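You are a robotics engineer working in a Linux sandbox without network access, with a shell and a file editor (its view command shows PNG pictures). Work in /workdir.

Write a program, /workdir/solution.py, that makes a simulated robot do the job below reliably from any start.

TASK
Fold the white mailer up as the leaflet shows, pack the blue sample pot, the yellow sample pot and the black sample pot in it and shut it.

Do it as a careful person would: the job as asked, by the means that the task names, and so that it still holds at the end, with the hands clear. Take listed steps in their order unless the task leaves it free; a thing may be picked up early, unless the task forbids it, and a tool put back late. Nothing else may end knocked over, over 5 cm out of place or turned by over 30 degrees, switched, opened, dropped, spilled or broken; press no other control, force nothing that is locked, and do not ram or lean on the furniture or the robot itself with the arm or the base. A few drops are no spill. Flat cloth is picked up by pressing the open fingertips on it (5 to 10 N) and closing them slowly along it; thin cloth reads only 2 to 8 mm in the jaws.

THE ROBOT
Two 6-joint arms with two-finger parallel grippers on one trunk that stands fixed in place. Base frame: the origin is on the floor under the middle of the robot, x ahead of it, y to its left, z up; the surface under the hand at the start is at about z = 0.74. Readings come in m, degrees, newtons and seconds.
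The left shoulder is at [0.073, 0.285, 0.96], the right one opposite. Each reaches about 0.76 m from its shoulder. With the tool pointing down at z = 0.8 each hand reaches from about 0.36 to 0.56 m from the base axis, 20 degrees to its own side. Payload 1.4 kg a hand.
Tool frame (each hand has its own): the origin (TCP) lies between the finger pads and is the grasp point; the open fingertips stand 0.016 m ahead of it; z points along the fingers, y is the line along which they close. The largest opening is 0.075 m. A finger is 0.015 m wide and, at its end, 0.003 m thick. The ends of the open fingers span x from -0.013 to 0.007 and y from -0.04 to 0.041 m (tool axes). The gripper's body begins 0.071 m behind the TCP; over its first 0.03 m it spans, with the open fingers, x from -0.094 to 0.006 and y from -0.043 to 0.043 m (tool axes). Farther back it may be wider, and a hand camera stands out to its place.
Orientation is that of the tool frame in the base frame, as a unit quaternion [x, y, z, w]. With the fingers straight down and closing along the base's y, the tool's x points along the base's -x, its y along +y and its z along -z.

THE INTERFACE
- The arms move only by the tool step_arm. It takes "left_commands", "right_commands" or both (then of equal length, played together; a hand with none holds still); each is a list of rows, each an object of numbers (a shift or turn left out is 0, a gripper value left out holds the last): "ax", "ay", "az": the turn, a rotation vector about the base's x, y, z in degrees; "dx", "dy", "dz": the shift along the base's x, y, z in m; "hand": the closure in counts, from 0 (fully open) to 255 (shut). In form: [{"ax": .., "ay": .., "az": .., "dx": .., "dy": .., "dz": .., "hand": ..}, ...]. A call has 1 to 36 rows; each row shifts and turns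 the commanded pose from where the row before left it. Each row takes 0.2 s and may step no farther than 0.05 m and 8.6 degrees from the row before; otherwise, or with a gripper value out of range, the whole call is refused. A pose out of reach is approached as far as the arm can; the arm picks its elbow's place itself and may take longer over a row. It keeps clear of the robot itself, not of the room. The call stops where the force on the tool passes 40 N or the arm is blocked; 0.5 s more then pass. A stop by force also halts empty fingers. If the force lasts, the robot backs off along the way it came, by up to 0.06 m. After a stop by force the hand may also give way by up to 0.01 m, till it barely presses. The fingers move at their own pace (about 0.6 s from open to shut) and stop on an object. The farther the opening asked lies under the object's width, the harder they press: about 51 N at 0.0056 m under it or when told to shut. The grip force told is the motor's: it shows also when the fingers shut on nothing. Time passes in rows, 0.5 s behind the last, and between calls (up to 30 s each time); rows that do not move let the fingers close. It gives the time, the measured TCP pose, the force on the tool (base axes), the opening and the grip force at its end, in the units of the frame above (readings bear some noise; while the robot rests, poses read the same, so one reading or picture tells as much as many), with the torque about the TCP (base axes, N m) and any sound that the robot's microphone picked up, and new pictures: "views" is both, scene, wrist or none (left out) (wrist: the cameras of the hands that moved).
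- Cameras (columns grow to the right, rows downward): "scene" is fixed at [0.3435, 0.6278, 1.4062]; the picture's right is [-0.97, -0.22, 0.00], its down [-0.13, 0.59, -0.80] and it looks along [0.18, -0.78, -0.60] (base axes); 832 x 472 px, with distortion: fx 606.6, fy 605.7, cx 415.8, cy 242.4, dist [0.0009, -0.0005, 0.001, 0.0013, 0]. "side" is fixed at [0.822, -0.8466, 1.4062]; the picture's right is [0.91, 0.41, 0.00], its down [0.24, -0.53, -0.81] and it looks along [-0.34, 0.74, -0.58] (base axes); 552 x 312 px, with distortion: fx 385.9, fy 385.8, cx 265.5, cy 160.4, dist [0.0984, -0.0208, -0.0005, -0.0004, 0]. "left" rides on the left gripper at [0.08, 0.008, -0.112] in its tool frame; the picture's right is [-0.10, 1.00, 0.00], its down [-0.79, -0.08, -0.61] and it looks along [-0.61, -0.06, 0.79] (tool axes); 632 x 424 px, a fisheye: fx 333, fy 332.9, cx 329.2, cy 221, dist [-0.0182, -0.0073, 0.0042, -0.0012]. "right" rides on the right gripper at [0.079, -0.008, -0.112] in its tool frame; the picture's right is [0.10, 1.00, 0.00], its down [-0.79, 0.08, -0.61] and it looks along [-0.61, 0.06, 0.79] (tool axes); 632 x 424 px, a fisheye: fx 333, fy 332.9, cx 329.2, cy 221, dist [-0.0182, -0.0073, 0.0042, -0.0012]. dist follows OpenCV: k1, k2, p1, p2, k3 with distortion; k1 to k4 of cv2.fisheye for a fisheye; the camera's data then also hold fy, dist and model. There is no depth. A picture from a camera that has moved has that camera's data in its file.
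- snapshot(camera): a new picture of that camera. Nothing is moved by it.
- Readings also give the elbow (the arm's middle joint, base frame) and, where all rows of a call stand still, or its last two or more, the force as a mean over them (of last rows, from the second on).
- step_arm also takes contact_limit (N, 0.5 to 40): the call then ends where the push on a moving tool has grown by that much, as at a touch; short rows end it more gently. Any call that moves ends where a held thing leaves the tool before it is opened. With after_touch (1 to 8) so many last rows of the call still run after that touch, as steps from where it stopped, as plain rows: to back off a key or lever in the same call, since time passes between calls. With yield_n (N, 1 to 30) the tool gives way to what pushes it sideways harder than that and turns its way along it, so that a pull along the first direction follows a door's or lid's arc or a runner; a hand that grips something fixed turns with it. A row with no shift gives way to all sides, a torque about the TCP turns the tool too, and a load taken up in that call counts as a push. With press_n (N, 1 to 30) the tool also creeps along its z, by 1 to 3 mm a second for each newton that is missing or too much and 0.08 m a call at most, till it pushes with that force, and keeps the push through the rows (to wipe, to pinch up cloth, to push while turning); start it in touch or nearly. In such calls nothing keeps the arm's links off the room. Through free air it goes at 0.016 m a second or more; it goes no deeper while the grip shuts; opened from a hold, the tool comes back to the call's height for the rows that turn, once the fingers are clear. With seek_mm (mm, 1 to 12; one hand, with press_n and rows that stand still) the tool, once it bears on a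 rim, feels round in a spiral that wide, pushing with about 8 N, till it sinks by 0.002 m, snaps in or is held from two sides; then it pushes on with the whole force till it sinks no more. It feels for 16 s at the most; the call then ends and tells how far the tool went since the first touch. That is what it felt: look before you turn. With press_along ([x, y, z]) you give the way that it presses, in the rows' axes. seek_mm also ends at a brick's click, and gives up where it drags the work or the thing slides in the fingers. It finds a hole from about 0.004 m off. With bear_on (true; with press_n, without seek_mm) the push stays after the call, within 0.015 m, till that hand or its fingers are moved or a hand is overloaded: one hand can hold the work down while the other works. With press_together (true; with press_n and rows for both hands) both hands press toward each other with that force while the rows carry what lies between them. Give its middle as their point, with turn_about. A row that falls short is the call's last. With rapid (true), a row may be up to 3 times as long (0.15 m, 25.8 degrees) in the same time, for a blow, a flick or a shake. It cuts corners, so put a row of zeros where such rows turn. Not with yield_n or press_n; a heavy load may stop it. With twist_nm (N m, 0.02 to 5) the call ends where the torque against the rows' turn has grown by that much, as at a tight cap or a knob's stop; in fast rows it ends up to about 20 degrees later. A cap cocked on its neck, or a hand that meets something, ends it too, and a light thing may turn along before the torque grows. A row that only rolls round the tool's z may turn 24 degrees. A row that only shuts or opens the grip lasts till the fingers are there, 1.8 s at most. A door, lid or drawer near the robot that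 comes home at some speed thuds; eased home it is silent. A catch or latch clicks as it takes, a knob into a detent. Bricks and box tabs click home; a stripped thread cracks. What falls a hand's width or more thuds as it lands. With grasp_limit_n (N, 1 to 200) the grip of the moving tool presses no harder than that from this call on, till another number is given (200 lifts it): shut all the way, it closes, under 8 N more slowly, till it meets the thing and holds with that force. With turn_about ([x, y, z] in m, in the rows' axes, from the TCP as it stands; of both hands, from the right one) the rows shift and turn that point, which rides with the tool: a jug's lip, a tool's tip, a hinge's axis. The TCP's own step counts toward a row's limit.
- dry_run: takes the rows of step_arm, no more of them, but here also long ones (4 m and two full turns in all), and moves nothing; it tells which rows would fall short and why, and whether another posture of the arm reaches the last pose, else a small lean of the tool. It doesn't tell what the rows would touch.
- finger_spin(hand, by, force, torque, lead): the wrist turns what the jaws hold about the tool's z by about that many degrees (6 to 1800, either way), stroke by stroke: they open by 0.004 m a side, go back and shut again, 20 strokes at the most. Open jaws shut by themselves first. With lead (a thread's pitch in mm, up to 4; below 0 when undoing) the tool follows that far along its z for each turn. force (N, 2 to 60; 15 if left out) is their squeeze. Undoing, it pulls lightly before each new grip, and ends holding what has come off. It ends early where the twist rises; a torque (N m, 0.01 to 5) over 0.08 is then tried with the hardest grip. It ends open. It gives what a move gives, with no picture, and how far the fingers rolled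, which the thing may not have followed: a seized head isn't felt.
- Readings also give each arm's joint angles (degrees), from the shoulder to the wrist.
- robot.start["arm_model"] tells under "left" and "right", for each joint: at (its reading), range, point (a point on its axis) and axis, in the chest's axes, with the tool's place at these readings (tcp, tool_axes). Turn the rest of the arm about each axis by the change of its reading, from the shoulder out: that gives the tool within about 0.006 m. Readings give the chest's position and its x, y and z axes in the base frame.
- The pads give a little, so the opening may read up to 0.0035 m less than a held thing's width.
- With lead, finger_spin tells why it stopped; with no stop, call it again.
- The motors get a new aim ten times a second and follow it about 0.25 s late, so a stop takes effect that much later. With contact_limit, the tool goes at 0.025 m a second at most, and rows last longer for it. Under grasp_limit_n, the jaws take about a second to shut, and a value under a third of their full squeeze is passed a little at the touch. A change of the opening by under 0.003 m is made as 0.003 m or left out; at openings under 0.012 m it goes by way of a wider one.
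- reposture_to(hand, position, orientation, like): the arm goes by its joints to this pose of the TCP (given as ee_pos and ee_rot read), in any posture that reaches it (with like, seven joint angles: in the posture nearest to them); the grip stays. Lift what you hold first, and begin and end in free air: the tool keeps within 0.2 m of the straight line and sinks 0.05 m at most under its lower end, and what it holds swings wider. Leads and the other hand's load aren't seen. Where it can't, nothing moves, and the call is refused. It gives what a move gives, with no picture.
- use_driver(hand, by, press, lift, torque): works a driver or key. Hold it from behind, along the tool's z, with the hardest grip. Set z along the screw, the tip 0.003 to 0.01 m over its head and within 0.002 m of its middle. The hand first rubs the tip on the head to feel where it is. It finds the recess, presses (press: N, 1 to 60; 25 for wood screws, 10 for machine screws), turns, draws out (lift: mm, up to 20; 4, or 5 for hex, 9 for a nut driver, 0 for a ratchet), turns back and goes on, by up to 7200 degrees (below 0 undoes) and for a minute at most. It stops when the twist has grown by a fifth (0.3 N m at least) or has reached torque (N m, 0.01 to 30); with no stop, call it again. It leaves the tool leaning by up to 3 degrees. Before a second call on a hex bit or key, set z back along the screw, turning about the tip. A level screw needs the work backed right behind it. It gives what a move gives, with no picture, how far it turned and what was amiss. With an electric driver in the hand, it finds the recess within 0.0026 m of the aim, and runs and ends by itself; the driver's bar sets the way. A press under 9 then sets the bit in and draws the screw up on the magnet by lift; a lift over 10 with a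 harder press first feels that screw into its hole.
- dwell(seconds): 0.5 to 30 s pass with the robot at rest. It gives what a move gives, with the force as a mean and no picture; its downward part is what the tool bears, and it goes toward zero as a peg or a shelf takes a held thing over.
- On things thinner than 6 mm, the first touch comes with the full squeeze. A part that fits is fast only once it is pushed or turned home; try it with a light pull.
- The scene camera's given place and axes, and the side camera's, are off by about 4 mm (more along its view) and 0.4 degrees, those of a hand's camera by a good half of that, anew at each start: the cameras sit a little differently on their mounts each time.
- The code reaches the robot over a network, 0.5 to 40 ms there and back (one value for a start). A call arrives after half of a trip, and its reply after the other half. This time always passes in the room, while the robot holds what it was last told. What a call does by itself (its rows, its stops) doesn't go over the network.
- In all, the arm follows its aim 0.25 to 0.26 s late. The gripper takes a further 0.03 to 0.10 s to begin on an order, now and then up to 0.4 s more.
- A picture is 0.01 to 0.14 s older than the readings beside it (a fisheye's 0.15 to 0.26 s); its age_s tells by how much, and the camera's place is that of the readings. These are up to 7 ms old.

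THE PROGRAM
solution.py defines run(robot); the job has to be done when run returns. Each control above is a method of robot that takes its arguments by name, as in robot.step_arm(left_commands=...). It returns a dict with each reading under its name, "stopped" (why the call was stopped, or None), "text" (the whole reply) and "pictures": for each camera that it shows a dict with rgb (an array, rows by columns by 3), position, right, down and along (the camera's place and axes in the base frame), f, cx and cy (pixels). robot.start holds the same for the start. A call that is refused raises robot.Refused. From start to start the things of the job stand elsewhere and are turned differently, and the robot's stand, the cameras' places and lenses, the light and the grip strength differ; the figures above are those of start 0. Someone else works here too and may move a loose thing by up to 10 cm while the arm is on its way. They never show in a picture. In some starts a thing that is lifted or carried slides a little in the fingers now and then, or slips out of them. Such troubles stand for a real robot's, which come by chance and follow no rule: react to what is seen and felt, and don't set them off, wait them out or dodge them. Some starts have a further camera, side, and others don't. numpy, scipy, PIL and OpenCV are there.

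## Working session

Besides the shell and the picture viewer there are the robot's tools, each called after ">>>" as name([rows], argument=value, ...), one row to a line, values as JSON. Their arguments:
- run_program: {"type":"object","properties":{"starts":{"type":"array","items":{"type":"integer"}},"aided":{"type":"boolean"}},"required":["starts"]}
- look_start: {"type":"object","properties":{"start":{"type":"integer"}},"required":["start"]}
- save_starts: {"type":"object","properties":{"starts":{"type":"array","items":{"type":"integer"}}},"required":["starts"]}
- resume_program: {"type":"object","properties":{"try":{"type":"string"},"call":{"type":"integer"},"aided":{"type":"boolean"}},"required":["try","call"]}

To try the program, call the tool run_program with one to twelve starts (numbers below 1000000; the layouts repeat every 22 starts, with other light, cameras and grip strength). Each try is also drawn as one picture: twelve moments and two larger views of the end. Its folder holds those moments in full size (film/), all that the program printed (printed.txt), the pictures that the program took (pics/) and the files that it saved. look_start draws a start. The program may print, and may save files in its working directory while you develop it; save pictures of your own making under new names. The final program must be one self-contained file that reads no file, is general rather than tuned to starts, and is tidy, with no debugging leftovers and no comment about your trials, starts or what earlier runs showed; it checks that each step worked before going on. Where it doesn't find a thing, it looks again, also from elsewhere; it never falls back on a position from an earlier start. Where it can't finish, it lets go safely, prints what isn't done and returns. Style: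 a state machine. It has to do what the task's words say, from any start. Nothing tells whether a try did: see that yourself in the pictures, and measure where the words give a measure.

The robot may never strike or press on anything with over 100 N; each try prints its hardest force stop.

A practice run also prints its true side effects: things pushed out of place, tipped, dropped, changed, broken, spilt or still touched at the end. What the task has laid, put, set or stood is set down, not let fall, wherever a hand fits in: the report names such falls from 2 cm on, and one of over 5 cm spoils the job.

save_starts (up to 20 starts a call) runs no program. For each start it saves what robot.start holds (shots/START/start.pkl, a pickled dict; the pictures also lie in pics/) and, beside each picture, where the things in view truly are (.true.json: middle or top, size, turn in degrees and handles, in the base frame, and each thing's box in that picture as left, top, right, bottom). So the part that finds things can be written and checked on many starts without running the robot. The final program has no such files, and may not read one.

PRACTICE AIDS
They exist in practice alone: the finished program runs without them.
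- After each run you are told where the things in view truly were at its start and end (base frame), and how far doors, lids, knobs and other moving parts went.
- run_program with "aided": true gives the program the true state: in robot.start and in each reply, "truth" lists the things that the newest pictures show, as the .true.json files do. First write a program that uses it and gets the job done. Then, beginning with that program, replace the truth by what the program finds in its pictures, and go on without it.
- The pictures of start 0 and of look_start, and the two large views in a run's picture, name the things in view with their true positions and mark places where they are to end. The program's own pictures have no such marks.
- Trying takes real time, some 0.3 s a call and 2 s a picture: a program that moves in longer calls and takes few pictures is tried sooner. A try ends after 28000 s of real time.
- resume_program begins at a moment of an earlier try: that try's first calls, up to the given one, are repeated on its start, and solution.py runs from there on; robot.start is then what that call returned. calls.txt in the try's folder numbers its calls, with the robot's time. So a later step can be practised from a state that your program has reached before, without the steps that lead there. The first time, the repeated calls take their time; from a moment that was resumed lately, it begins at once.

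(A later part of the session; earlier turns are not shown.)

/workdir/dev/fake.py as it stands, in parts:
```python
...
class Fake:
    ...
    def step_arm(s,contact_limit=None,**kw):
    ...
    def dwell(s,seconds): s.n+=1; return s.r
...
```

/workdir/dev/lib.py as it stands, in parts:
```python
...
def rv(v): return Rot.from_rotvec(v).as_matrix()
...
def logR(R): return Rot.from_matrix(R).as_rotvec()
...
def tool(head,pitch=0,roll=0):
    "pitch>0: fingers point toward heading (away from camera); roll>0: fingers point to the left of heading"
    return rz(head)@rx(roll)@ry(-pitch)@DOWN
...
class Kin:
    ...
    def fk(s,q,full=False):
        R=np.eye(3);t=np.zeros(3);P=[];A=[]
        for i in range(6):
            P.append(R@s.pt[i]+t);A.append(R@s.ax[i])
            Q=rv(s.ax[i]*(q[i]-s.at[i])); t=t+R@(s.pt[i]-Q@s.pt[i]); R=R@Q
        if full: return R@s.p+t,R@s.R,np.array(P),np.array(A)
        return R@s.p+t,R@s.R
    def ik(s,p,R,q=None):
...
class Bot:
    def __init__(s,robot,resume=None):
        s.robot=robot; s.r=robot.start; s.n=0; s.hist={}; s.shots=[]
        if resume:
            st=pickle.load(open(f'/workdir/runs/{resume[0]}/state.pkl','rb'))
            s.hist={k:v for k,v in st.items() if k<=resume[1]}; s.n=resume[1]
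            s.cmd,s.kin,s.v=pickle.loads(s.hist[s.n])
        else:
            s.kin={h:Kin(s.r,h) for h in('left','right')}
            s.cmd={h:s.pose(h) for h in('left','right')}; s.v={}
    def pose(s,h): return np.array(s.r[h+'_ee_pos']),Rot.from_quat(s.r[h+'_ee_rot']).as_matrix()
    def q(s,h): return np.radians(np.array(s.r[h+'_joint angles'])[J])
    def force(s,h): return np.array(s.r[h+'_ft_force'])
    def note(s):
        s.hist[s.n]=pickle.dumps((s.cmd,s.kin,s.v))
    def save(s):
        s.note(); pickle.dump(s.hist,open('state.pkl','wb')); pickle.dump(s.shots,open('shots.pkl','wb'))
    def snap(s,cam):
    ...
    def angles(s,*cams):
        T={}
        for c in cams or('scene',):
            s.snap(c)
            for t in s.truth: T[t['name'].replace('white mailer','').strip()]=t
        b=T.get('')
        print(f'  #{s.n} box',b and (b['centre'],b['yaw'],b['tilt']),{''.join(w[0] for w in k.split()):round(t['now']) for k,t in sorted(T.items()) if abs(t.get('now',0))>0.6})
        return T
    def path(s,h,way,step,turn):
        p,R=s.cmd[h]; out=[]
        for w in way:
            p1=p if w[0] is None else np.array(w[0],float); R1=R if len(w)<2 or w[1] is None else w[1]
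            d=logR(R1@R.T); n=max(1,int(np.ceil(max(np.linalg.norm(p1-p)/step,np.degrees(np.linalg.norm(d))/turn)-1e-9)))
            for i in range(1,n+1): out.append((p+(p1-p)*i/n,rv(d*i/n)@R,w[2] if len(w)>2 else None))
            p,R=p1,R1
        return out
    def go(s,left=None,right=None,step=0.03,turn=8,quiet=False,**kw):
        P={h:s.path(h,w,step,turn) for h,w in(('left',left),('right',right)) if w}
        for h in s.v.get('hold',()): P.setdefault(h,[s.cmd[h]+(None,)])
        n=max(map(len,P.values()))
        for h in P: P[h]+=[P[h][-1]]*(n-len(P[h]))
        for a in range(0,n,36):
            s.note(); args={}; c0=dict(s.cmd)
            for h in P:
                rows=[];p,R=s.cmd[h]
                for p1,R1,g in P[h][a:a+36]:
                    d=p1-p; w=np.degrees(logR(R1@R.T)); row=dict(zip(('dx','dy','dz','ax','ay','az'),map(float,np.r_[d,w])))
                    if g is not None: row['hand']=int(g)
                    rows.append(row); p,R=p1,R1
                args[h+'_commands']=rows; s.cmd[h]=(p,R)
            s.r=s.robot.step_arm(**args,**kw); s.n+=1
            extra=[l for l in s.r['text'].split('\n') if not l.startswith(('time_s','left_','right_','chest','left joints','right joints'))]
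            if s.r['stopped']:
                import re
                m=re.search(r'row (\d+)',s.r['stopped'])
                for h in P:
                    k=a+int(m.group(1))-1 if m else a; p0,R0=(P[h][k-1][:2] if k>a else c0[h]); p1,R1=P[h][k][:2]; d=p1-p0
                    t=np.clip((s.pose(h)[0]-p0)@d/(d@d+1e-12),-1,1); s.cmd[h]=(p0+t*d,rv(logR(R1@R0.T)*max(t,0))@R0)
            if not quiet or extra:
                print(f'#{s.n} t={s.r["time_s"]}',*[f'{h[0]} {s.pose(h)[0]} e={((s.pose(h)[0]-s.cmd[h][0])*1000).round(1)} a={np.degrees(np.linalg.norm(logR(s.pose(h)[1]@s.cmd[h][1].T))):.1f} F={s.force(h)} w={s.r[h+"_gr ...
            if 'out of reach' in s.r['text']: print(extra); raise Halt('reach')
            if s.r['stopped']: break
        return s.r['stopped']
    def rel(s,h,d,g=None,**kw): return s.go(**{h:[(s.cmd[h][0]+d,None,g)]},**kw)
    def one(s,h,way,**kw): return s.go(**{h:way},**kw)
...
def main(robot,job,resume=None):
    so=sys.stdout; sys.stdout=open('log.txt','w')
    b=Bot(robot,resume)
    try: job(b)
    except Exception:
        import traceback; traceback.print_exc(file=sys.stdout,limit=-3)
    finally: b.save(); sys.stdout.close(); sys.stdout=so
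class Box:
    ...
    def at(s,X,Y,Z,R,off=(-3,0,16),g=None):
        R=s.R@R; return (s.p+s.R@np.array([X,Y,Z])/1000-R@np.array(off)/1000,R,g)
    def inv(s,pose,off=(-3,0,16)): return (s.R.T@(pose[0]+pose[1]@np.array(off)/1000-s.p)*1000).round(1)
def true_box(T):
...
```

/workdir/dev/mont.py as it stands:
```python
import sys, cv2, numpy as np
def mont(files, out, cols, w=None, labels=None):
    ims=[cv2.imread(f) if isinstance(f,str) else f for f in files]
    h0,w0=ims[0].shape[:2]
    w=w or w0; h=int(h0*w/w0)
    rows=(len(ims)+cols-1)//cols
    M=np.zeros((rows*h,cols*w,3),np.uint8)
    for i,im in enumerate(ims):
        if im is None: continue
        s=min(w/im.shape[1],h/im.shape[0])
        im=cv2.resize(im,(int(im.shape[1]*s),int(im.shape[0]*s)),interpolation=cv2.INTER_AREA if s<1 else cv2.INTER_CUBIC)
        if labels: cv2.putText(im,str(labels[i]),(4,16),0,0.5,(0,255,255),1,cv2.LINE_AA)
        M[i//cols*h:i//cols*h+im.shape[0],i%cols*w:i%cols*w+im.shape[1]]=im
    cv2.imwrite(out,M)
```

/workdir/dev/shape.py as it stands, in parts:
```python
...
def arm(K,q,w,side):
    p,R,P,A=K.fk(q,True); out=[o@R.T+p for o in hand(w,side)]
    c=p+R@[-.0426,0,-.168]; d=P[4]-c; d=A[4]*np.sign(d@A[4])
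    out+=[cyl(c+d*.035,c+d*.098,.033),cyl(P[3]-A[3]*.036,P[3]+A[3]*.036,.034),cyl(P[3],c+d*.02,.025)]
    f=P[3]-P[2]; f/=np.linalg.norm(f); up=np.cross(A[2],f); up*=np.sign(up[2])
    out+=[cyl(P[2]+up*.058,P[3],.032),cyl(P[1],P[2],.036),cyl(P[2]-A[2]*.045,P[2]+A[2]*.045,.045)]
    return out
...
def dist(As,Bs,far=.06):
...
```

View /workdir/start0/pics/000_scene.png

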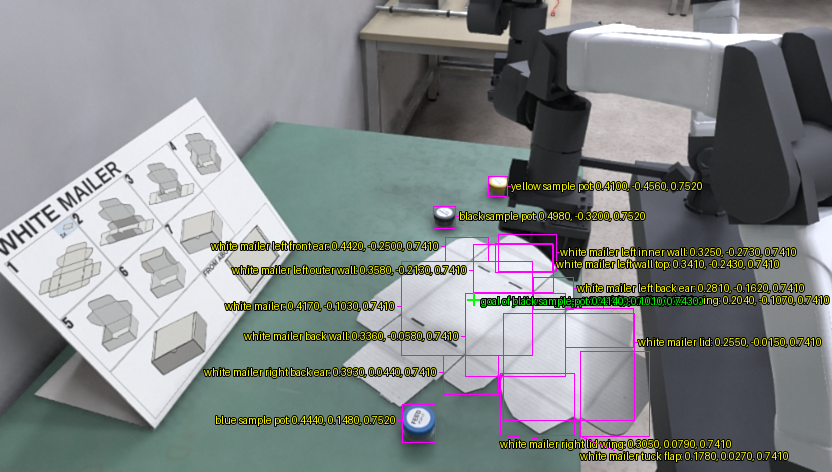

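View /workdir/dev/leaf.png

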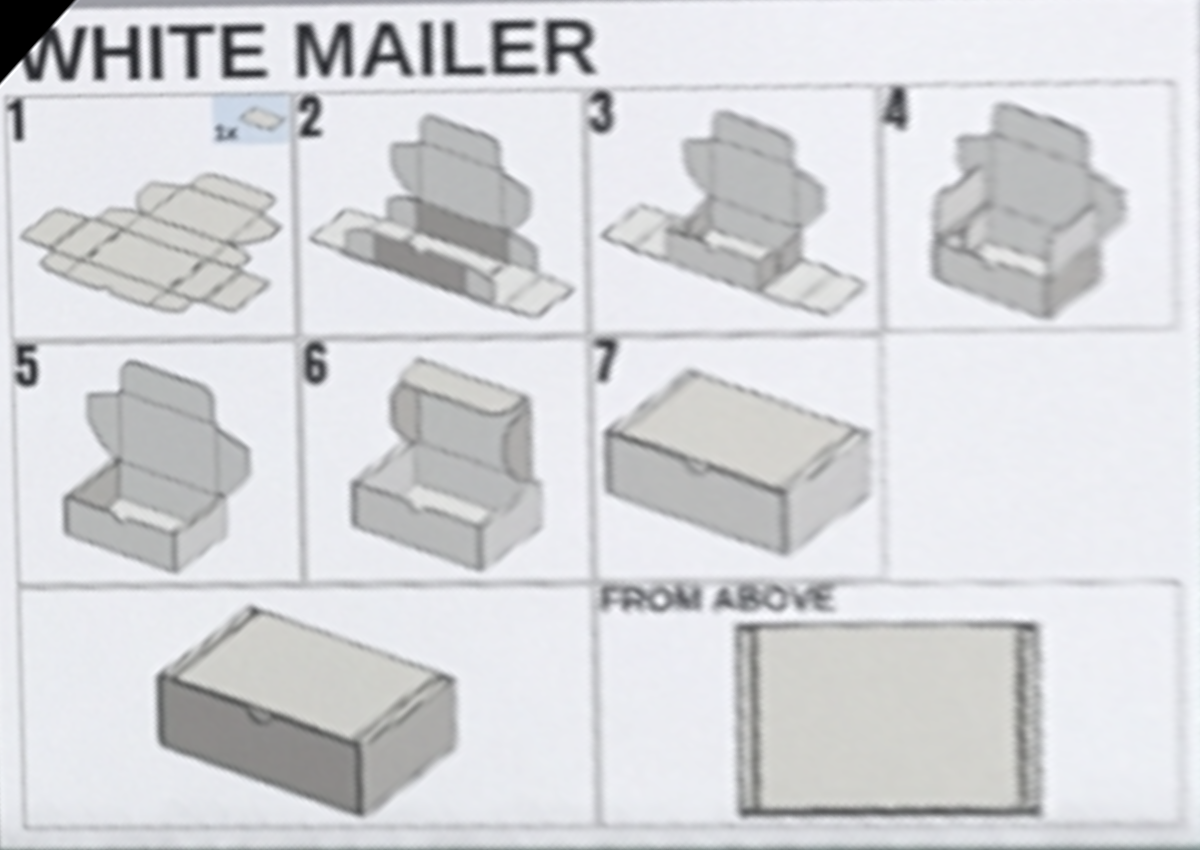

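```bash
cd /workdir; cat runs/009_start2/log.txt; ls runs/009_start2; cat dev/fit.py; python3 - <<'E'
import json,glob
for t in json.load(open(glob.glob('shots/4/pics/*scene*.true.json')[0]))['things']: print(t)
E
```

```text
#1 t=2.0 l [0.3183 0.1172 0.7806] e=[-0.5  0.5  1.1] a=0.4 F=[-3.2 -0.5  1.7] w=0.0
#2 t=3.8 l [0.3191 0.1164 0.7603] e=[ 0.3 -0.3 -0. ] a=0.3 F=[-0.7 -0.8  0.2] w=0.0 stopped in row 2 (left hand): touch
#3 t=4.9 l [0.3189 0.1155 0.759 ] e=[ 0.1 -1.2 -1.3] a=0.7 F=[-1.4  2.3  9.6] w=0.0
roll 6
#4 t=8.4 r [ 0.3302 -0.1321  0.7773] e=[0.  0.2 2.3] a=0.3 F=[-5.3 -2.8  1.6] w=0.075
#5 t=10.1 r [ 0.3301 -0.1326  0.7605] e=[-0.1 -0.3 -0. ] a=0.2 F=[ 0.2 -0.4  0.1] w=0.075 stopped in row 1 (right hand): touch
[  -0.2 -234.3    0.6]
#6 t=11.8 r [ 0.3291 -0.1213  0.7599] e=[ 0.1 -9.9 -0.7] a=1.4 F=[-1.3 -3.5  1.1] w=0.075
[  -0.5 -223.4    0.8]
  #7 box ([0.322, 0.064, 0.741], -87.0, 0) {}
[0.3189 0.1156 0.7583] [-1.1  5.6 15.8]
#8 t=12.5 r [ 0.3291 -0.1211  0.7611] e=[ 0.1 -9.7 -3.5] a=1.5 F=[ 0.6 -3.5 -1.3] w=0.075
[  -0.5 -223.2    2.1]
  #9 box ([0.322, 0.064, 0.741], -87.0, 0) {}
[0.3189 0.1156 0.7583] [-1.1  5.8 16.2]
#10 t=13.4 r [ 0.329  -0.1212  0.7632] e=[  0.  -10.8  -6.4] a=1.9 F=[ 1.2 -1.6 -2.8] w=0.075
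[  -0.5 -223.4    4.4]
  #11 box ([0.322, 0.064, 0.741], -87.0, 0) {'row': 1}
[0.3189 0.1156 0.7583] [-1.2  4.4 16.1]
#12 t=14.6 r [ 0.3289 -0.1204  0.7748] e=[  0.  -12.   -5.8] a=2.3 F=[ 0.7 -2.5 -0.8] w=0.075
[  -0.5 -222.8   16.3]
  #13 box ([0.322, 0.064, 0.741], -87.0, 0) {'riw': 2, 'row': 4, 'rwt': 2}
[0.3189 0.1156 0.7583] [-1.3  5.4 15.4]
calls.txt
film
film.png
log.txt
pics
printed.txt
shots.pkl
solution.py
state.pkl
import sys,pickle; sys.path.insert(0,'/workdir/dev')
from lib import *
from scipy.ndimage import map_coordinates, gaussian_filter
from scipy.optimize import least_squares
HALF=np.array([(10,-124.3),(90,-124.3),(90,-122.5),(122,-120.3),(146,-107.7),(146,-68.5),(142,-64.8),(142,-63),(156,-63),(156,-59.2),(223,-56.3),(223,-44),(226,-43),(226,-38),(226,-32),(226,-27),(226,-22),(223,-21),(223,21),(226,22),(226,27),(226,32),(226,38),(226,43),(223,44),(223,56.3),(156,59.2),(156,63),(142,63),(142,64.8),(146,68.5),(146,107.7),(122,120.4),(90,122.7),(82,127),(90,129),(100,134),(108,140),(117,150),(126,164),(134.6,178),(134.6,218.7),(82,237.5),(82,244),(76.7,244),(76.7,280),(75,289),(70,296),(63,300),(56,300.7),(0,300.7)])/1000
def samples(half=HALF,ds=0.004):
    P=[];N=[]
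    for a,b in zip(half[:-1],half[1:]):
        L=np.linalg.norm(b-a)
        if L<0.009: continue
        t=(b-a)/L
        for s in np.arange(0.003,L-0.002,ds):
            for m in(1,-1): P.append((a+t*s)*[m,1]); N.append(np.array([t[1],-t[0]])*[m,1])
    P=np.c_[P,np.full(len(P),.003)];N=np.c_[N,np.zeros(len(N))]
    return P,N
def camT(c):
    R=Rot.from_matrix(np.array([c['right'],c['down'],c['along']]).T).as_matrix(); return np.array(c['position'],float),R
def withT(c,p,R): return dict(c,position=p,right=R[:,0],down=R[:,1],along=R[:,2])
def fit(c,P,N,p,R,ranges=(45,30,20,12,6,3,3),dbg=False):
    rgb=c['rgb'].astype(float); g=gaussian_filter(rgb[...,0],0.7); H,W=g.shape
    hi=np.percentile(g,90); dark=gaussian_filter(rgb.max(-1),1)<0.3*hi
    dark=cv2.dilate(cv2.morphologyEx(dark.astype(np.uint8),cv2.MORPH_OPEN,np.ones((9,9))),np.ones((7,7)))>0
    for it,rg in enumerate(ranges):
        cc=withT(c,p,R); q=project(cc,P); T=np.cross([0,0,1],N); t=project(cc,P+T*1e-3)-q; n=np.c_[t[:,1],-t[:,0]]; n/=np.linalg.norm(n,axis=1)[:,None]
        n*=np.sign(((project(cc,P+N*1e-3)-q)*n).sum(1))[:,None]
        s=np.arange(-rg-3,rg+3.01,.5); X=q[:,None]+s[None,:,None]*n[:,None]
        v=map_coordinates(g,[X[...,1],X[...,0]],order=1,cval=np.nan); dk=map_coordinates(dark.astype(np.uint8),[X[...,1],X[...,0]],order=0,cval=1)
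        d=v[:,4:-8]-v[:,8:-4]; d[~np.isfinite(d)|(dk[:,6:-6]>0)|(v[:,:-12]<.55*hi)]=0; s2=s[6:-6]
        k=np.argmax(d*(1-.3*np.abs(s2)/rg),1); i=np.arange(len(k)); ok=(d[i,k]>.1*hi)&(k>0)&(k<len(s2)-1)&((P-p)@R[:,2]>0.02)
        k=np.clip(k,1,len(s2)-2); a,b,e=d[i,k-1],d[i,k],d[i,k+1]; off=s2[k]+.25*np.clip((a-e)/(a-2*b+e-1e-9),-1,1)
        m=q+off[:,None]*n
        def res(x):
            r=((project(withT(c,p+x[:3],rv(x[3:])@R),P[ok])-m[ok])*n[ok]).sum(1)
            return np.r_[r,x[:3]*(1500 if it<2 else 30)]
        x=least_squares(res,np.zeros(6),loss='cauchy',f_scale=max(rg/4,.5),x_scale=.01).x; r=res(x)[:-3]
        p=p+x[:3];R=rv(x[3:])@R
    return p,R,ok.sum(),np.median(np.abs(r)),(ok,m,n)
def boxT(x,y,yaw): return np.array([x,y,.74]),rz(yaw)
if __name__=='__main__':
    P,N=samples(); out={}
    for run,B in(('004_start2',boxT(.3222,.0644,-86.8)),('004_start24',boxT(.3222,.0646,-86.8))):
        S=pickle.load(open(f'runs/{run}/shots.pkl','rb')); acc=[]
        for s in S[:32]:
            c=s['pic']; p,R=camT(c); p,R=B[1].T@(p-B[0]),B[1].T@R
            p1,R1,n,e,_=fit(c,P,N,p,R); s['fit']=(p1,R1,n,e)
        pickle.dump(S,open(f'runs/{run}/fit.pkl','wb'))
{'name': 'white mailer', 'centre': [0.427, -0.021, 0.741], 'size': [0.186, 0.123, 0.003], 'yaw': -105.0, 'tilt': 0, 'foot_top_z': [0.74, 0.743], 'box': [435, 220, 517, 309]}
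{'name': 'blue sample pot', 'centre': [0.575, 0.373, 0.752], 'size': [0.043, 0.043, 0.024], 'yaw': 164.0, 'tilt': 0, 'foot_top_z': [0.74, 0.764], 'box': [324, 397, 351, 425]}
{'name': 'white mailer inside', 'top': [0.431, -0.022, 0.743], 'size': [0.142, 0.096], 'yaw': -105.0}
{'name': 'yellow sample pot', 'centre': [0.455, -0.353, 0.752], 'size': [0.043, 0.043, 0.024], 'yaw': 140.0, 'tilt': 0, 'foot_top_z': [0.74, 0.764]}
{'name': 'black sample pot', 'centre': [0.515, -0.263, 0.752], 'size': [0.043, 0.043, 0.024], 'yaw': 137.0, 'tilt': 0, 'foot_top_z': [0.74, 0.764], 'box': [469, 161, 483, 178]}
{'name': 'white mailer right inner wall', 'centre': [0.377, -0.209, 0.741], 'handles': [[0.371, -0.231, 0.741]], 'moves': 'turns', 'axis': [-0.97, 0.26, 0.0], 'pivot': [0.385, -0.179, 0.741], 'now': 0.0, 'shut_open': [90.0, 0.0], 'box': [498, 199, 520, 211]}
{'name': 'white mailer right wall top', 'centre': [0.386, -0.176, 0.741], 'moves': 'turns', 'axis': [-0.97, 0.26, 0.0], 'pivot': [0.387, -0.172, 0.741], 'now': 0.0, 'shut_open': [90.0, 0.0], 'box': [497, 202, 513, 210]}
{'name': 'white mailer left front ear', 'centre': [0.369, 0.116, 0.741], 'handles': [[0.378, 0.136, 0.741]], 'moves': 'turns', 'axis': [0.97, -0.26, 0.0], 'pivot': [0.36, 0.09, 0.741], 'now': -0.0, 'shut_open': [90.0, 0.0], 'box': [473, 308, 513, 342]}
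{'name': 'white mailer right outer wall', 'centre': [0.395, -0.142, 0.741], 'moves': 'turns', 'axis': [-0.97, 0.26, 0.0], 'pivot': [0.403, -0.111, 0.741], 'now': 0.0, 'shut_open': [90.0, 0.0], 'box': [482, 203, 504, 228]}
{'name': 'white mailer right front ear', 'centre': [0.308, -0.111, 0.741], 'handles': [[0.307, -0.133, 0.741]], 'moves': 'turns', 'axis': [-0.97, 0.26, 0.0], 'pivot': [0.314, -0.084, 0.741], 'now': -0.0, 'shut_open': [90.0, 0.0]}
{'name': 'white mailer front wall', 'centre': [0.338, 0.003, 0.741], 'moves': 'turns', 'axis': [0.26, 0.97, 0.0], 'pivot': [0.368, -0.005, 0.741], 'now': 0.0, 'shut_open': [90.0, 0.0], 'box': [486, 265, 527, 325]}
{'name': 'white mailer right back ear', 'centre': [0.486, -0.158, 0.741], 'handles': [[0.476, -0.178, 0.741]], 'moves': 'turns', 'axis': [-0.97, 0.26, 0.0], 'pivot': [0.495, -0.132, 0.741], 'now': 0.0, 'shut_open': [90.0, 0.0], 'box': [459, 196, 492, 220]}
{'name': 'white mailer left outer wall', 'centre': [0.459, 0.1, 0.741], 'moves': 'turns', 'axis': [0.97, -0.26, 0.0], 'pivot': [0.451, 0.069, 0.741], 'now': 0.0, 'shut_open': [90.0, 0.0], 'box': [416, 277, 485, 333]}
{'name': 'white mailer left wall top', 'centre': [0.468, 0.133, 0.741], 'moves': 'turns', 'axis': [0.97, -0.26, 0.0], 'pivot': [0.467, 0.13, 0.741], 'now': 0.0, 'shut_open': [90.0, 0.0], 'box': [416, 300, 467, 334]}
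{'name': 'white mailer left inner wall', 'centre': [0.477, 0.166, 0.741], 'handles': [[0.483, 0.189, 0.741]], 'moves': 'turns', 'axis': [0.97, -0.26, 0.0], 'pivot': [0.469, 0.136, 0.741], 'now': 0.0, 'shut_open': [90.0, 0.0], 'box': [398, 303, 465, 358]}
{'name': 'white mailer back wall', 'centre': [0.517, -0.045, 0.741], 'moves': 'turns', 'axis': [-0.26, -0.97, 0.0], 'pivot': [0.487, -0.037, 0.741], 'now': -0.0, 'shut_open': [90.0, 0.0], 'box': [411, 209, 480, 276]}
```

```bash
cd /workdir; cat > dev/mv.py <<'E'
from lib import *
def touch(b,h,depth=0.03,limit=6,d=(0,0,-1),tries=5):
    "descend till two stops agree"
    d=np.array(d,float); last=None
    for k in range(tries):
        st=b.rel(h,d*depth,step=0.01,contact_limit=limit,quiet=False)
        z=b.pose(h)[0]@d
        if not st: return False
        if last is not None and z-last<0.0025: return True
        last=z
    return True
def hold(b,h,n=14,rows=8,d=(0,0,-1)):
    b.note(); b.r=b.robot.step_arm(**{h+'_commands':[{} for _ in range(rows)]},press_n=n,press_along=list(d),bear_on=True); b.n+=1
    b.cmd[h]=b.pose(h); print(f'#{b.n} hold',h,b.pose(h)[0],b.force(h),b.r['stopped'])
def wait(b,s):
    b.note(); b.r=b.robot.dwell(seconds=s); b.n+=1
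E
cat > solution.py <<'E'
import sys; sys.path.insert(0,'/workdir/dev')
from lib import *
from mv import *
def run(robot): main(robot,job)
def job(b):
    B=true_box(b.r['truth']); b.v['B']=B
    H=tool(-65,22); L=tool(90,28,-14)
    b.go(left=[B.at(35,45,90,H,g=255),B.at(35,45,14,H)],right=[B.at(-133,-40,90,L,g=255),B.at(-133,-40,16,L)])
    hold(b,'left',14,10)
    touch(b,'right')
    x,y,z=B.inv(b.pose('right')); print(x,y,z)
    b.angles('side')
    b.one('right',[B.at(-115,y,z,L)],step=0.008); print(B.inv(b.pose('right')))
    b.one('right',[B.at(-61.5-54*np.cos(t),y,z+54*np.sin(t),L) for t in np.radians([8,16,24,32,40])])
    b.angles('side')
    def arc(t,r=42): 
        t=np.radians(t); return B.at(-61.5-r*np.cos(t)-4*np.sin(t),y,z+r*np.sin(t)-3*np.cos(t),L)
    for top in(90,120,150,170,180):
        b.one('right',[arc(t) for t in range(60,top+1,10)]); b.angles('side')
        b.one('right',[arc(t) for t in range(top,39,-10)]+[B.at(-135,y,40,L)]); b.angles('side')
    b.one('right',[arc(t) for t in range(60,181,10)]); wait(b,20); b.angles('side')
    b.one('right',[arc(t) for t in range(180,39,-10)]+[B.at(-135,y,40,L)]); b.angles('side')
    wait(b,30); b.angles('side')
    wait(b,30); wait(b,30); b.angles('side')
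E
python3 dev/fake.py 4; python3 - <<'E'
import sys; sys.path.insert(0,'/workdir/dev')
from shape import *
st=pickle.load(open('/workdir/shots/4/start.pkl','rb')); K={h:Kin(st,h) for h in('left','right')}
B=Box(.427,-.021,-105); H=tool(-65,22); L=tool(90,28,-14)
ql=K['left'].ik(*B.at(35,45,3,H)[:2]); print(ql)
for X,Z in((-133,0),(-65,42),(-20,5)):
    qr=K['right'].ik(*B.at(X,-40,Z,L)[:2]); print(qr,dist(arm(K['left'],ql[0],0,'left'),arm(K['right'],qr[0],0,'right')))
E
```

```text
calls 37 ok
(array([ 0.5627,  0.9602,  1.3133,  0.603 ,  1.2899, -0.7958]), np.float64(1.5112104534087194e-06), np.float64(53.44842282226672))
(array([ 0.9421,  0.4439,  2.4273, -0.2706,  1.6017, -0.4368]), np.float64(1.0396777010913395e-06), np.float64(35.92406877597871)) (0.06, None, None)
(array([ 0.7458,  0.3737,  2.2626, -0.0323,  1.5007, -0.6052]), np.float64(8.267310087107473e-06), np.float64(45.362756352441245)) (0.06, None, None)
(array([ 0.6373,  0.5602,  2.1654, -0.1125,  1.4455, -0.6991]), np.float64(4.598531005492093e-07), np.float64(50.92955603253037)) (np.float64(0.014077374478509925), 8, 8)
```

>>> run_program(starts=[4], aided=true)

```text
start 4: the program ran to its end; ended at 159 s after 38 calls; force stops 0; side effects: sample box is still touched; picture: runs/017_start4/film.png
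truly, at the start (base frame, m): white mailer middle [0.427, -0.021, 0.741], turned -105.0 degrees; blue sample pot middle [0.575, 0.373, 0.752], turned 164.0 degrees; white mailer inside top [0.431, -0.022, 0.743], turned -105.0 degrees; yellow sample pot middle [0.455, -0.353, 0.752], turned 140.0 degrees; black sample pot middle [0.515, -0.263, 0.752], turned 137.0 degrees; white mailer right inner wall middle [0.377, -0.209, 0.741], turned to 0.0 degrees (shut 90.0, open 0.0); white mailer right wall top middle [0.386, -0.176, 0.741], turned to 0.0 degrees (shut 90.0, open 0.0); white mailer left front ear middle [0.369, 0.116, 0.741], turned to -0.0 degrees (shut 90.0, open 0.0); white mailer right outer wall middle [0.395, -0.142, 0.741], turned to 0.0 degrees (shut 90.0, open 0.0); white mailer right front ear middle [0.308, -0.111, 0.741], turned to -0.0 degrees (shut 90.0, open 0.0); white mailer front wall middle [0.338, 0.003, 0.741], turned to 0.0 degrees (shut 90.0, open 0.0); white mailer right back ear middle [0.486, -0.158, 0.741], turned to 0.0 degrees (shut 90.0, open 0.0); white mailer left outer wall middle [0.459, 0.1, 0.741], turned to 0.0 degrees (shut 90.0, open 0.0); white mailer left wall top middle [0.468, 0.133, 0.741], turned to 0.0 degrees (shut 90.0, open 0.0); white mailer left inner wall middle [0.477, 0.166, 0.741], turned to 0.0 degrees (shut 90.0, open 0.0); white mailer back wall middle [0.517, -0.045, 0.741], turned to -0.0 degrees (shut 90.0, open 0.0)
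truly, at the end (base frame, m): white mailer middle [0.435, -0.025, 0.741], turned -106.0 degrees; blue sample pot middle [0.575, 0.373, 0.752], turned 164.0 degrees; white mailer inside top [0.439, -0.026, 0.743], turned -106.0 degrees; yellow sample pot middle [0.455, -0.353, 0.752], turned 140.0 degrees; black sample pot middle [0.515, -0.263, 0.752], turned 137.0 degrees; white mailer right front ear middle [0.315, -0.114, 0.742], turned to -0.0 degrees (shut 90.0, open 0.0); white mailer back wall middle [0.525, -0.05, 0.741], turned to 0.0 degrees (shut 90.0, open 0.0); white mailer left outer wall middle [0.468, 0.095, 0.742], turned to 0.0 degrees (shut 90.0, open 0.0); white mailer left back ear middle [0.555, 0.063, 0.742], turned to 0.0 degrees (shut 90.0, open 0.0); white mailer front wall middle [0.345, 0.0, 0.742], turned to 0.0 degrees (shut 90.0, open 0.0); white mailer left wall top middle [0.478, 0.129, 0.742], turned to -0.0 degrees (shut 90.0, open 0.0); white mailer left front ear middle [0.378, 0.112, 0.742], turned to 0.0 degrees (shut 90.0, open 0.0); white mailer left inner wall middle [0.487, 0.162, 0.742], turned to -0.0 degrees (shut 90.0, open 0.0); white mailer right outer wall middle [0.401, -0.146, 0.742], turned to 0.0 degrees (shut 90.0, open 0.0); white mailer lid middle [0.612, -0.075, 0.742], turned to -0.0 degrees (shut 90.0, open 0.0); white mailer left lid wing middle [0.642, 0.026, 0.742], turned to 0.0 degrees (shut 90.0, open 0.0)
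truly, parts that move: white mailer right inner wall turns from 90 (shut) to 0 (open) degrees: 0 at the start, 0 to 0 on the way, -0 at the end; white mailer right wall top turns from 90 (shut) to 0 (open) degrees: 0 at the start, 0 to 0 on the way, -0 at the end; white mailer left front ear turns from 90 (shut) to 0 (open) degrees: -0 at the start, -0 to -0 on the way, 0 at the end; white mailer right outer wall turns from 90 (shut) to 0 (open) degrees: 0 at the start, 0 to 0.1 on the way, 0 at the end; white mailer right front ear turns from 90 (shut) to 0 (open) degrees: -0 at the start, -0 to -0 on the way, -0 at the end; white mailer front wall turns from 90 (shut) to 0 (open) degrees: 0 at the start, 0 to 0 on the way, 0 at the end; white mailer right back ear turns from 90 (shut) to 0 (open) degrees: 0 at the start, 0 to 0 on the way, 0 at the end; white mailer left outer wall turns from 90 (shut) to 0 (open) degrees: 0 at the start, 0 to 0 on the way, 0 at the end
```

```bash
cd /workdir; python3 dev/v.py -c 4 -w 380
```

```text
/workdir/runs/017_start4
#1 t=3.4 l [0.4714 0.0207 0.7715] e=[ 0.5 -1.4  3.8] a=0.5 F=[-1.7 -0.7  1.3] w=0.0 r [ 0.2832 -0.0341  0.771 ] e=[0.6 0.2 2.7] a=0.6 F=[-0.1 -0.3  1.8] w=0.0
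#2 hold left [0.4716 0.0202 0.7603] [-4.9  3.2 12.2] None
#3 t=7.0 r [ 0.283  -0.0357  0.7666] e=[ 0.4 -1.4  0. ] a=0.5 F=[ 0.3 -0.1  0.4] w=0.0 stopped in row 2 (right hand): touch
#4 t=8.0 r [ 0.2823 -0.0365  0.7665] e=[-0.3 -2.2 -0. ] a=0.3 F=[0.8 0.  0.2] w=0.0 stopped in row 1 (right hand): touch
-132.6 -42.2 14.2
  #5 box ([0.428, -0.022, 0.741], -105.0, 0) {}
#6 t=9.2 r [ 0.2893 -0.0397  0.7662] e=[-10.1   1.4  -0.3] a=2.1 F=[-2.5 -1.   2.3] w=0.0
[-125.6  -43.4   13.8]
#7 t=10.7 r [ 0.3093 -0.0462  0.7978] e=[-1.8 -2.  -3.5] a=0.4 F=[ 0.1 -0.3 -2.6] w=0.0
  #8 box ([0.431, -0.023, 0.741], -105.0, 0) {}
#9 t=12.1 r [ 0.3466 -0.0549  0.8071] e=[-0.6 -1.1 -1.4] a=0.4 F=[-1.7 -2.2  0.2] w=0.0
  #10 box ([0.431, -0.023, 0.741], -105.0, 0) {}
#11 t=14.3 r [ 0.2788 -0.039   0.7888] e=[-1.3 -3.1 -3.5] a=0.6 F=[ 1.7  1.6 -1.4] w=0.0
  #12 box ([0.431, -0.023, 0.741], -105.0, 0) {}
#13 t=16.5 r [ 0.3663 -0.061   0.8027] e=[-1.7 -1.6 -1.7] a=0.5 F=[-1.7 -1.2  0.3] w=0.0
  #14 box ([0.431, -0.023, 0.741], -105.0, 0) {}
#15 t=19.2 r [ 0.2799 -0.0384  0.7901] e=[-0.2 -2.5 -2.2] a=0.5 F=[ 2.7  1.7 -0.8] w=0.0
  #16 box ([0.431, -0.023, 0.741], -105.0, 0) {}
#17 t=22.0 r [ 0.3824 -0.0656  0.7881] e=[-1.9 -1.8 -2. ] a=0.4 F=[-3.5 -2.5  1.5] w=0.0
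  #18 box ([0.432, -0.024, 0.741], -105.0, 0) {}
#19 t=25.4 r [ 0.2802 -0.0381  0.7891] e=[ 0.1 -2.2 -3.2] a=0.5 F=[ 2.2  0.9 -1.3] w=0.0
  #20 box ([0.432, -0.024, 0.741], -105.0, 0) {}
#21 t=28.6 r [ 0.3886 -0.0687  0.776 ] e=[-1.8 -3.3 -0.8] a=0.4 F=[-1.4 -0.9  0.8] w=0.0
  #22 box ([0.432, -0.024, 0.741], -105.0, 0) {}
#23 t=32.4 r [ 0.2808 -0.0376  0.7896] e=[ 0.7 -1.7 -2.7] a=0.4 F=[ 4.8  3.  -2. ] w=0.0
  #24 box ([0.432, -0.024, 0.741], -105.0, 0) {}
#25 t=35.8 r [ 0.3908 -0.0683  0.7689] e=[-0.9 -2.6 -0.6] a=0.4 F=[-2.8 -1.6  0.9] w=0.0
  #26 box ([0.432, -0.024, 0.741], -105.0, 0) {}
#27 t=39.8 r [ 0.2794 -0.0391  0.7908] e=[-0.7 -3.2 -1.5] a=0.7 F=[ 1.5  2.1 -1.2] w=0.0
  #28 box ([0.433, -0.024, 0.741], -105.0, 0) {}
#29 t=43.1 r [ 0.3912 -0.0686  0.7702] e=[-0.5 -2.9  0.7] a=0.4 F=[-3.4 -3.4  1.9] w=0.0
  #31 box ([0.433, -0.024, 0.741], -105.0, 0) {}
#32 t=67.7 r [ 0.2805 -0.0398  0.7887] e=[ 0.4 -3.9 -3.6] a=0.5 F=[2.8 1.4 0.1] w=0.0
  #33 box ([0.433, -0.024, 0.741], -105.0, 0) {}
  #35 box ([0.434, -0.025, 0.741], -105.0, 0) {}
  #38 box ([0.435, -0.025, 0.741], -106.0, 0) {}
```

```bash
cd /workdir; cat > dev/stiff.py <<'E'
import sys,glob; sys.path.insert(0,'/workdir/dev')
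from lib import *
D=[]
for run in sorted(glob.glob('/workdir/runs/*')):
    if not os.path.exists(run+'/shots.pkl') or not os.path.exists(run+'/state.pkl'): continue
    S=pickle.load(open(run+'/shots.pkl','rb')); st=pickle.load(open(run+'/state.pkl','rb')); kin=pickle.loads(st[min(st)])[1]
    for s in S:
        for h in('left','right'):
            r=s['r']; q=np.radians(np.array(r[h+'_joint angles'])[J]); p,R,P,A=kin[h].fk(q,True)
            Jm=np.vstack([np.cross(A,p-P).T,A.T]); pm=np.array(r[h+'_ee_pos']); Rm=Rot.from_quat(r[h+'_ee_rot']).as_matrix()
            e=np.r_[pm-s['cmd'][h][0],logR(Rm@s['cmd'][h][1].T)]; W=np.r_[r[h+'_ft_force'],r[h+'_torque']]
            if abs(np.linalg.det(Jm))>1e-3: D.append((run[-11:],h,np.linalg.solve(Jm,e),Jm.T@W))
import matplotlib; matplotlib.use('Agg'); import matplotlib.pyplot as plt
f,ax=plt.subplots(2,3,figsize=(14,8))
for j in range(6):
    for h in('left','right'):
        ax.flat[j].plot([d[2][j] for d in D if d[1]==h],[d[3][j] for d in D if d[1]==h],'.',ms=3)
plt.savefig('/workdir/dev/m2.png',dpi=80)
E
python3 dev/stiff.py
```

```text
Traceback (most recent call last):
  File "/workdir/dev/stiff.py", line 13, in <module>
    import matplotlib; matplotlib.use('Agg'); import matplotlib.pyplot as plt
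    ^^^^^^^^^^^^^^^^^
ModuleNotFoundError: No module named 'matplotlib'
```

```bash
cd /workdir; cat > dev/plot.py <<'E'
import numpy as np,cv2
COL=[(200,60,20),(20,60,220),(20,160,20),(160,20,160),(0,140,200),(0,0,0)]
def panel(series,w=460,h=340,title='',line=False,lim=None):
    im=np.full((h,w,3),255,np.uint8); A=np.vstack([np.c_[x,y] for x,y in series if len(x)])
    lo,hi=(A.min(0),A.max(0)) if lim is None else map(np.array,lim); hi=hi+(hi-lo)*.02+1e-9
    f=lambda P:np.c_[50+(P[:,0]-lo[0])/(hi-lo)[0]*(w-60),h-25-(P[:,1]-lo[1])/(hi-lo)[1]*(h-45)].astype(int)
    for k in(0,1):
        st=10**np.floor(np.log10((hi-lo)[k]/4)); st*=[1,2,5,10][np.searchsorted([1.5,3.5,7.5],(hi-lo)[k]/5/st)]
        for t in np.arange(np.ceil(lo[k]/st),hi[k]/st)*st:
            P=np.array([lo,hi],float); P[:,k]=t; a,b=f(P); cv2.line(im,tuple(map(int,a)),tuple(map(int,b)),(220,)*3)
            cv2.putText(im,f'{t:.3g}',(int(a[0])-12,h-8) if k==0 else (2,int(a[1])+4),0,.38,(0,0,0))
    for i,(x,y) in enumerate(series):
        if not len(x): continue
        Q=f(np.c_[x,y])
        if line: cv2.polylines(im,[Q],False,COL[i%6],1,cv2.LINE_AA)
        for q in Q: cv2.circle(im,tuple(map(int,q)),2,COL[i%6],-1)
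    cv2.putText(im,title,(55,14),0,.45,(0,0,0)); return im
def grid(P,c,out='/workdir/dev/m2.png'):
    P=list(P)+[np.full_like(P[0],255)]*(-len(P)%c); cv2.imwrite(out,np.vstack([np.hstack(P[i:i+c]) for i in range(0,len(P),c)]))
E
sed -i '/^import matplotlib/,$d' dev/stiff.py; cat >> dev/stiff.py <<'E'
from plot import *
grid([panel([([d[2][j] for d in D if d[1]==h],[d[3][j] for d in D if d[1]==h]) for h in('left','right')],title=f'j{j}') for j in range(6)],3)
E
python3 dev/stiff.py
```

```text
(no output)
```

View /workdir/dev/m2.png

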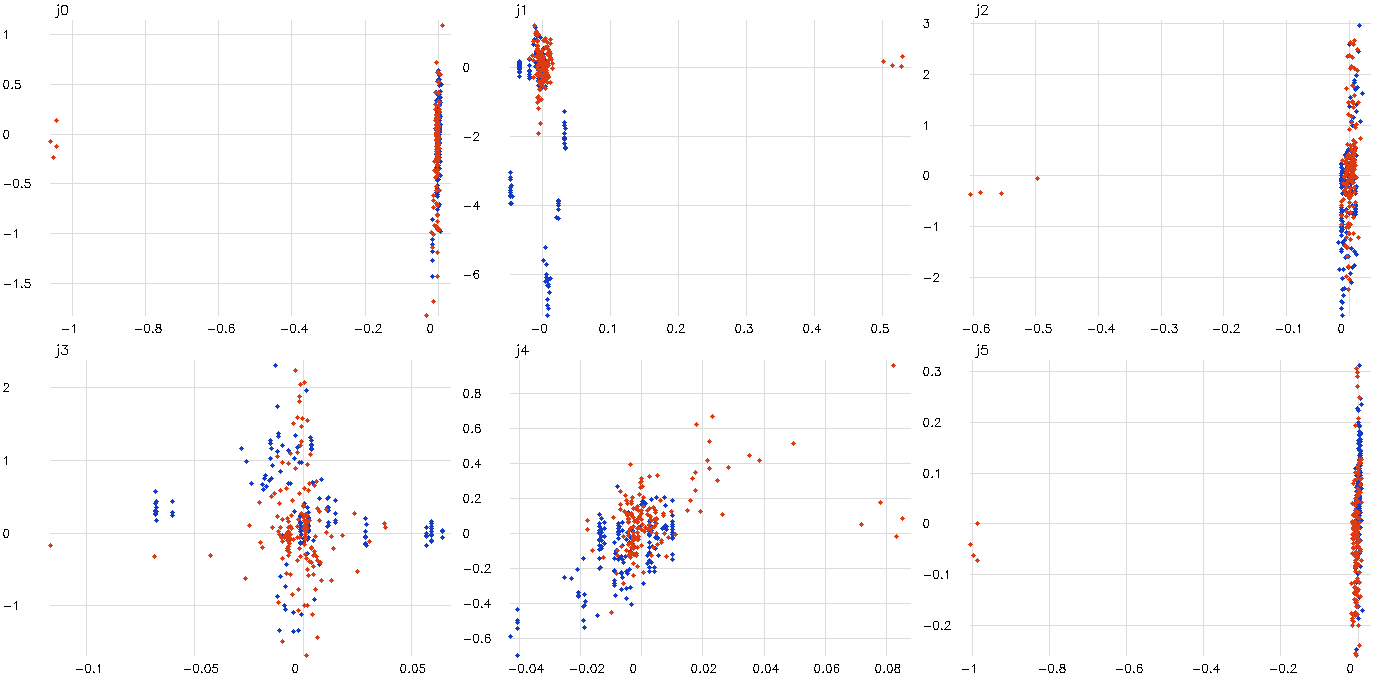

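```bash
cd /workdir; python3 - <<'E'
import re
s=open('dev/lib.py').read()
s=s.replace("s.hist={}; s.shots=[]","s.hist={}; s.shots=[]; s.rec=[]")
s=s.replace("pickle.dump(s.shots,open('shots.pkl','wb'))","pickle.dump(s.shots,open('shots.pkl','wb')); pickle.dump(s.rec,open('rec.pkl','wb'))")
s=s.replace("            extra=[l for","            s.rec.append(dict(n=s.n,hands=list(P),cmd=dict(s.cmd),r={k:v for k,v in s.r.items() if k not in('pictures','truth','text')}))\n            extra=[l for")
open('dev/lib.py','w').write(s)
E
cat > solution.py <<'E'
import sys; sys.path.insert(0,'/workdir/dev')
from lib import *
from mv import *
def run(robot): main(robot,job)
def still(b,h,p,R=None): b.one(h,[(p,R)]*5)
def job(b):
    B=true_box(b.r['truth']); b.v['B']=B
    O=Box(0,0,-90); rng=np.random.default_rng(0)
    for R in(tool(0,0),tool(60,25)):
        b.one('right',[O.at(330,-330,60,R,g=255),O.at(330,-330,20,R)])
        for z in(10,5,0,-5,-10,-15,-20,-25,-20,-15,-10,-5,0,5,10,-10,-20): still(b,'right',O.at(330,-330,z,R)[0])
        for k in range(10): still(b,'right',O.at(330+rng.uniform(-15,15),-330+rng.uniform(-15,15),-20,R)[0],rv(rng.uniform(-.03,.03,3))@R)
        b.one('right',[O.at(330,-330,90,R)])
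    H=tool(-65,22); L=tool(90,28,-14)
    b.go(left=[B.at(35,45,90,H,g=255),B.at(35,45,14,H)],right=[B.at(-133,-40,90,L,g=255),B.at(-133,-40,16,L)])
    hold(b,'left',14,10)
    b.one('right',[B.at(-133,-40,-8,L)],step=.01)
    x,y,z=B.inv(b.pose('right')); print(x,y,z); y=-40; z-=2
    b.angles('side')
    b.one('right',[B.at(-133,y,z,L),B.at(-112,y,z,L)],step=0.008); print(B.inv(b.pose('right')))
    b.one('right',[B.at(-61.5-52*np.cos(t),y,z+56*np.sin(t),L) for t in np.radians([8,16,24,32,40])])
    b.angles('side')
    def arc(t,r=42): 
        t=np.radians(t); return B.at(-61.5-r*np.cos(t)-4*np.sin(t),y,z+2+r*np.sin(t)-3*np.cos(t),L)
    for top in(90,120,150,170,180):
        b.one('right',[arc(t) for t in range(60,top+1,10)]); b.angles('side')
        b.one('right',[arc(t) for t in range(top,39,-10)]+[B.at(-135,y,40,L)]); b.angles('side')
    b.one('right',[arc(t) for t in range(60,181,10)]); wait(b,20); b.angles('side')
    b.one('right',[arc(t) for t in range(180,39,-10)]+[B.at(-135,y,40,L)]); b.angles('side')
    wait(b,30); b.angles('side')
    wait(b,30); wait(b,30); b.angles('side')
E
python3 dev/fake.py 4
```

```text
calls 95 ok
```

>>> run_program(starts=[4], aided=true)

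```text
start 4: the program ran to its end; ended at 249 s after 95 calls; force stops 2, the hardest at 40 N; side effects: sample box is still touched; picture: runs/018_start4/film.png
truly, at the start (base frame, m): white mailer middle [0.427, -0.021, 0.741], turned -105.0 degrees; blue sample pot middle [0.575, 0.373, 0.752], turned 164.0 degrees; white mailer inside top [0.431, -0.022, 0.743], turned -105.0 degrees; yellow sample pot middle [0.455, -0.353, 0.752], turned 140.0 degrees; black sample pot middle [0.515, -0.263, 0.752], turned 137.0 degrees; white mailer right inner wall middle [0.377, -0.209, 0.741], turned to 0.0 degrees (shut 90.0, open 0.0); white mailer right wall top middle [0.386, -0.176, 0.741], turned to 0.0 degrees (shut 90.0, open 0.0); white mailer left front ear middle [0.369, 0.116, 0.741], turned to -0.0 degrees (shut 90.0, open 0.0); white mailer right outer wall middle [0.395, -0.142, 0.741], turned to 0.0 degrees (shut 90.0, open 0.0); white mailer right front ear middle [0.308, -0.111, 0.741], turned to -0.0 degrees (shut 90.0, open 0.0); white mailer front wall middle [0.338, 0.003, 0.741], turned to 0.0 degrees (shut 90.0, open 0.0); white mailer right back ear middle [0.486, -0.158, 0.741], turned to 0.0 degrees (shut 90.0, open 0.0); white mailer left outer wall middle [0.459, 0.1, 0.741], turned to 0.0 degrees (shut 90.0, open 0.0); white mailer left wall top middle [0.468, 0.133, 0.741], turned to 0.0 degrees (shut 90.0, open 0.0); white mailer left inner wall middle [0.477, 0.166, 0.741], turned to 0.0 degrees (shut 90.0, open 0.0); white mailer back wall middle [0.517, -0.045, 0.741], turned to -0.0 degrees (shut 90.0, open 0.0)
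truly, at the end (base frame, m): white mailer middle [0.431, -0.023, 0.741], turned -105.0 degrees; blue sample pot middle [0.575, 0.373, 0.752], turned 164.0 degrees; white mailer inside top [0.434, -0.024, 0.743], turned -105.0 degrees; yellow sample pot middle [0.455, -0.353, 0.752], turned 140.0 degrees; black sample pot middle [0.515, -0.263, 0.752], turned 137.0 degrees; white mailer left outer wall middle [0.464, 0.097, 0.742], turned to 0.0 degrees (shut 90.0, open 0.0); white mailer back wall middle [0.52, -0.048, 0.741], turned to 0.0 degrees (shut 90.0, open 0.0); white mailer right front ear middle [0.311, -0.112, 0.742], turned to -0.0 degrees (shut 90.0, open 0.0); white mailer left back ear middle [0.55, 0.066, 0.742], turned to 0.0 degrees (shut 90.0, open 0.0); white mailer front wall middle [0.341, 0.001, 0.742], turned to 0.0 degrees (shut 90.0, open 0.0); white mailer left wall top middle [0.473, 0.131, 0.742], turned to -0.0 degrees (shut 90.0, open 0.0); white mailer left front ear middle [0.373, 0.114, 0.742], turned to 0.0 degrees (shut 90.0, open 0.0); white mailer left inner wall middle [0.482, 0.164, 0.742], turned to -0.0 degrees (shut 90.0, open 0.0); white mailer right outer wall middle [0.397, -0.144, 0.742], turned to 0.0 degrees (shut 90.0, open 0.0); white mailer lid middle [0.608, -0.072, 0.742], turned to -0.0 degrees (shut 90.0, open 0.0); white mailer left lid wing middle [0.637, 0.029, 0.741], turned to 0.0 degrees (shut 90.0, open 0.0)
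truly, parts that move: white mailer right inner wall turns from 90 (shut) to 0 (open) degrees: 0 at the start, 0 to 0 on the way, -0 at the end; white mailer right wall top turns from 90 (shut) to 0 (open) degrees: 0 at the start, 0 to 0 on the way, -0 at the end; white mailer left front ear turns from 90 (shut) to 0 (open) degrees: -0 at the start, -0 to -0 on the way, 0 at the end; white mailer right outer wall turns from 90 (shut) to 0 (open) degrees: 0 at the start, 0 to 0 on the way, 0 at the end; white mailer right front ear turns from 90 (shut) to 0 (open) degrees: -0 at the start, -0 to -0 on the way, -0 at the end; white mailer front wall turns from 90 (shut) to 0 (open) degrees: 0 at the start, 0 to 0 on the way, 0 at the end; white mailer right back ear turns from 90 (shut) to 0 (open) degrees: 0 at the start, 0 to 0 on the way, 0 at the end; white mailer left outer wall turns from 90 (shut) to 0 (open) degrees: 0 at the start, 0 to 0 on the way, 0 at the end
```

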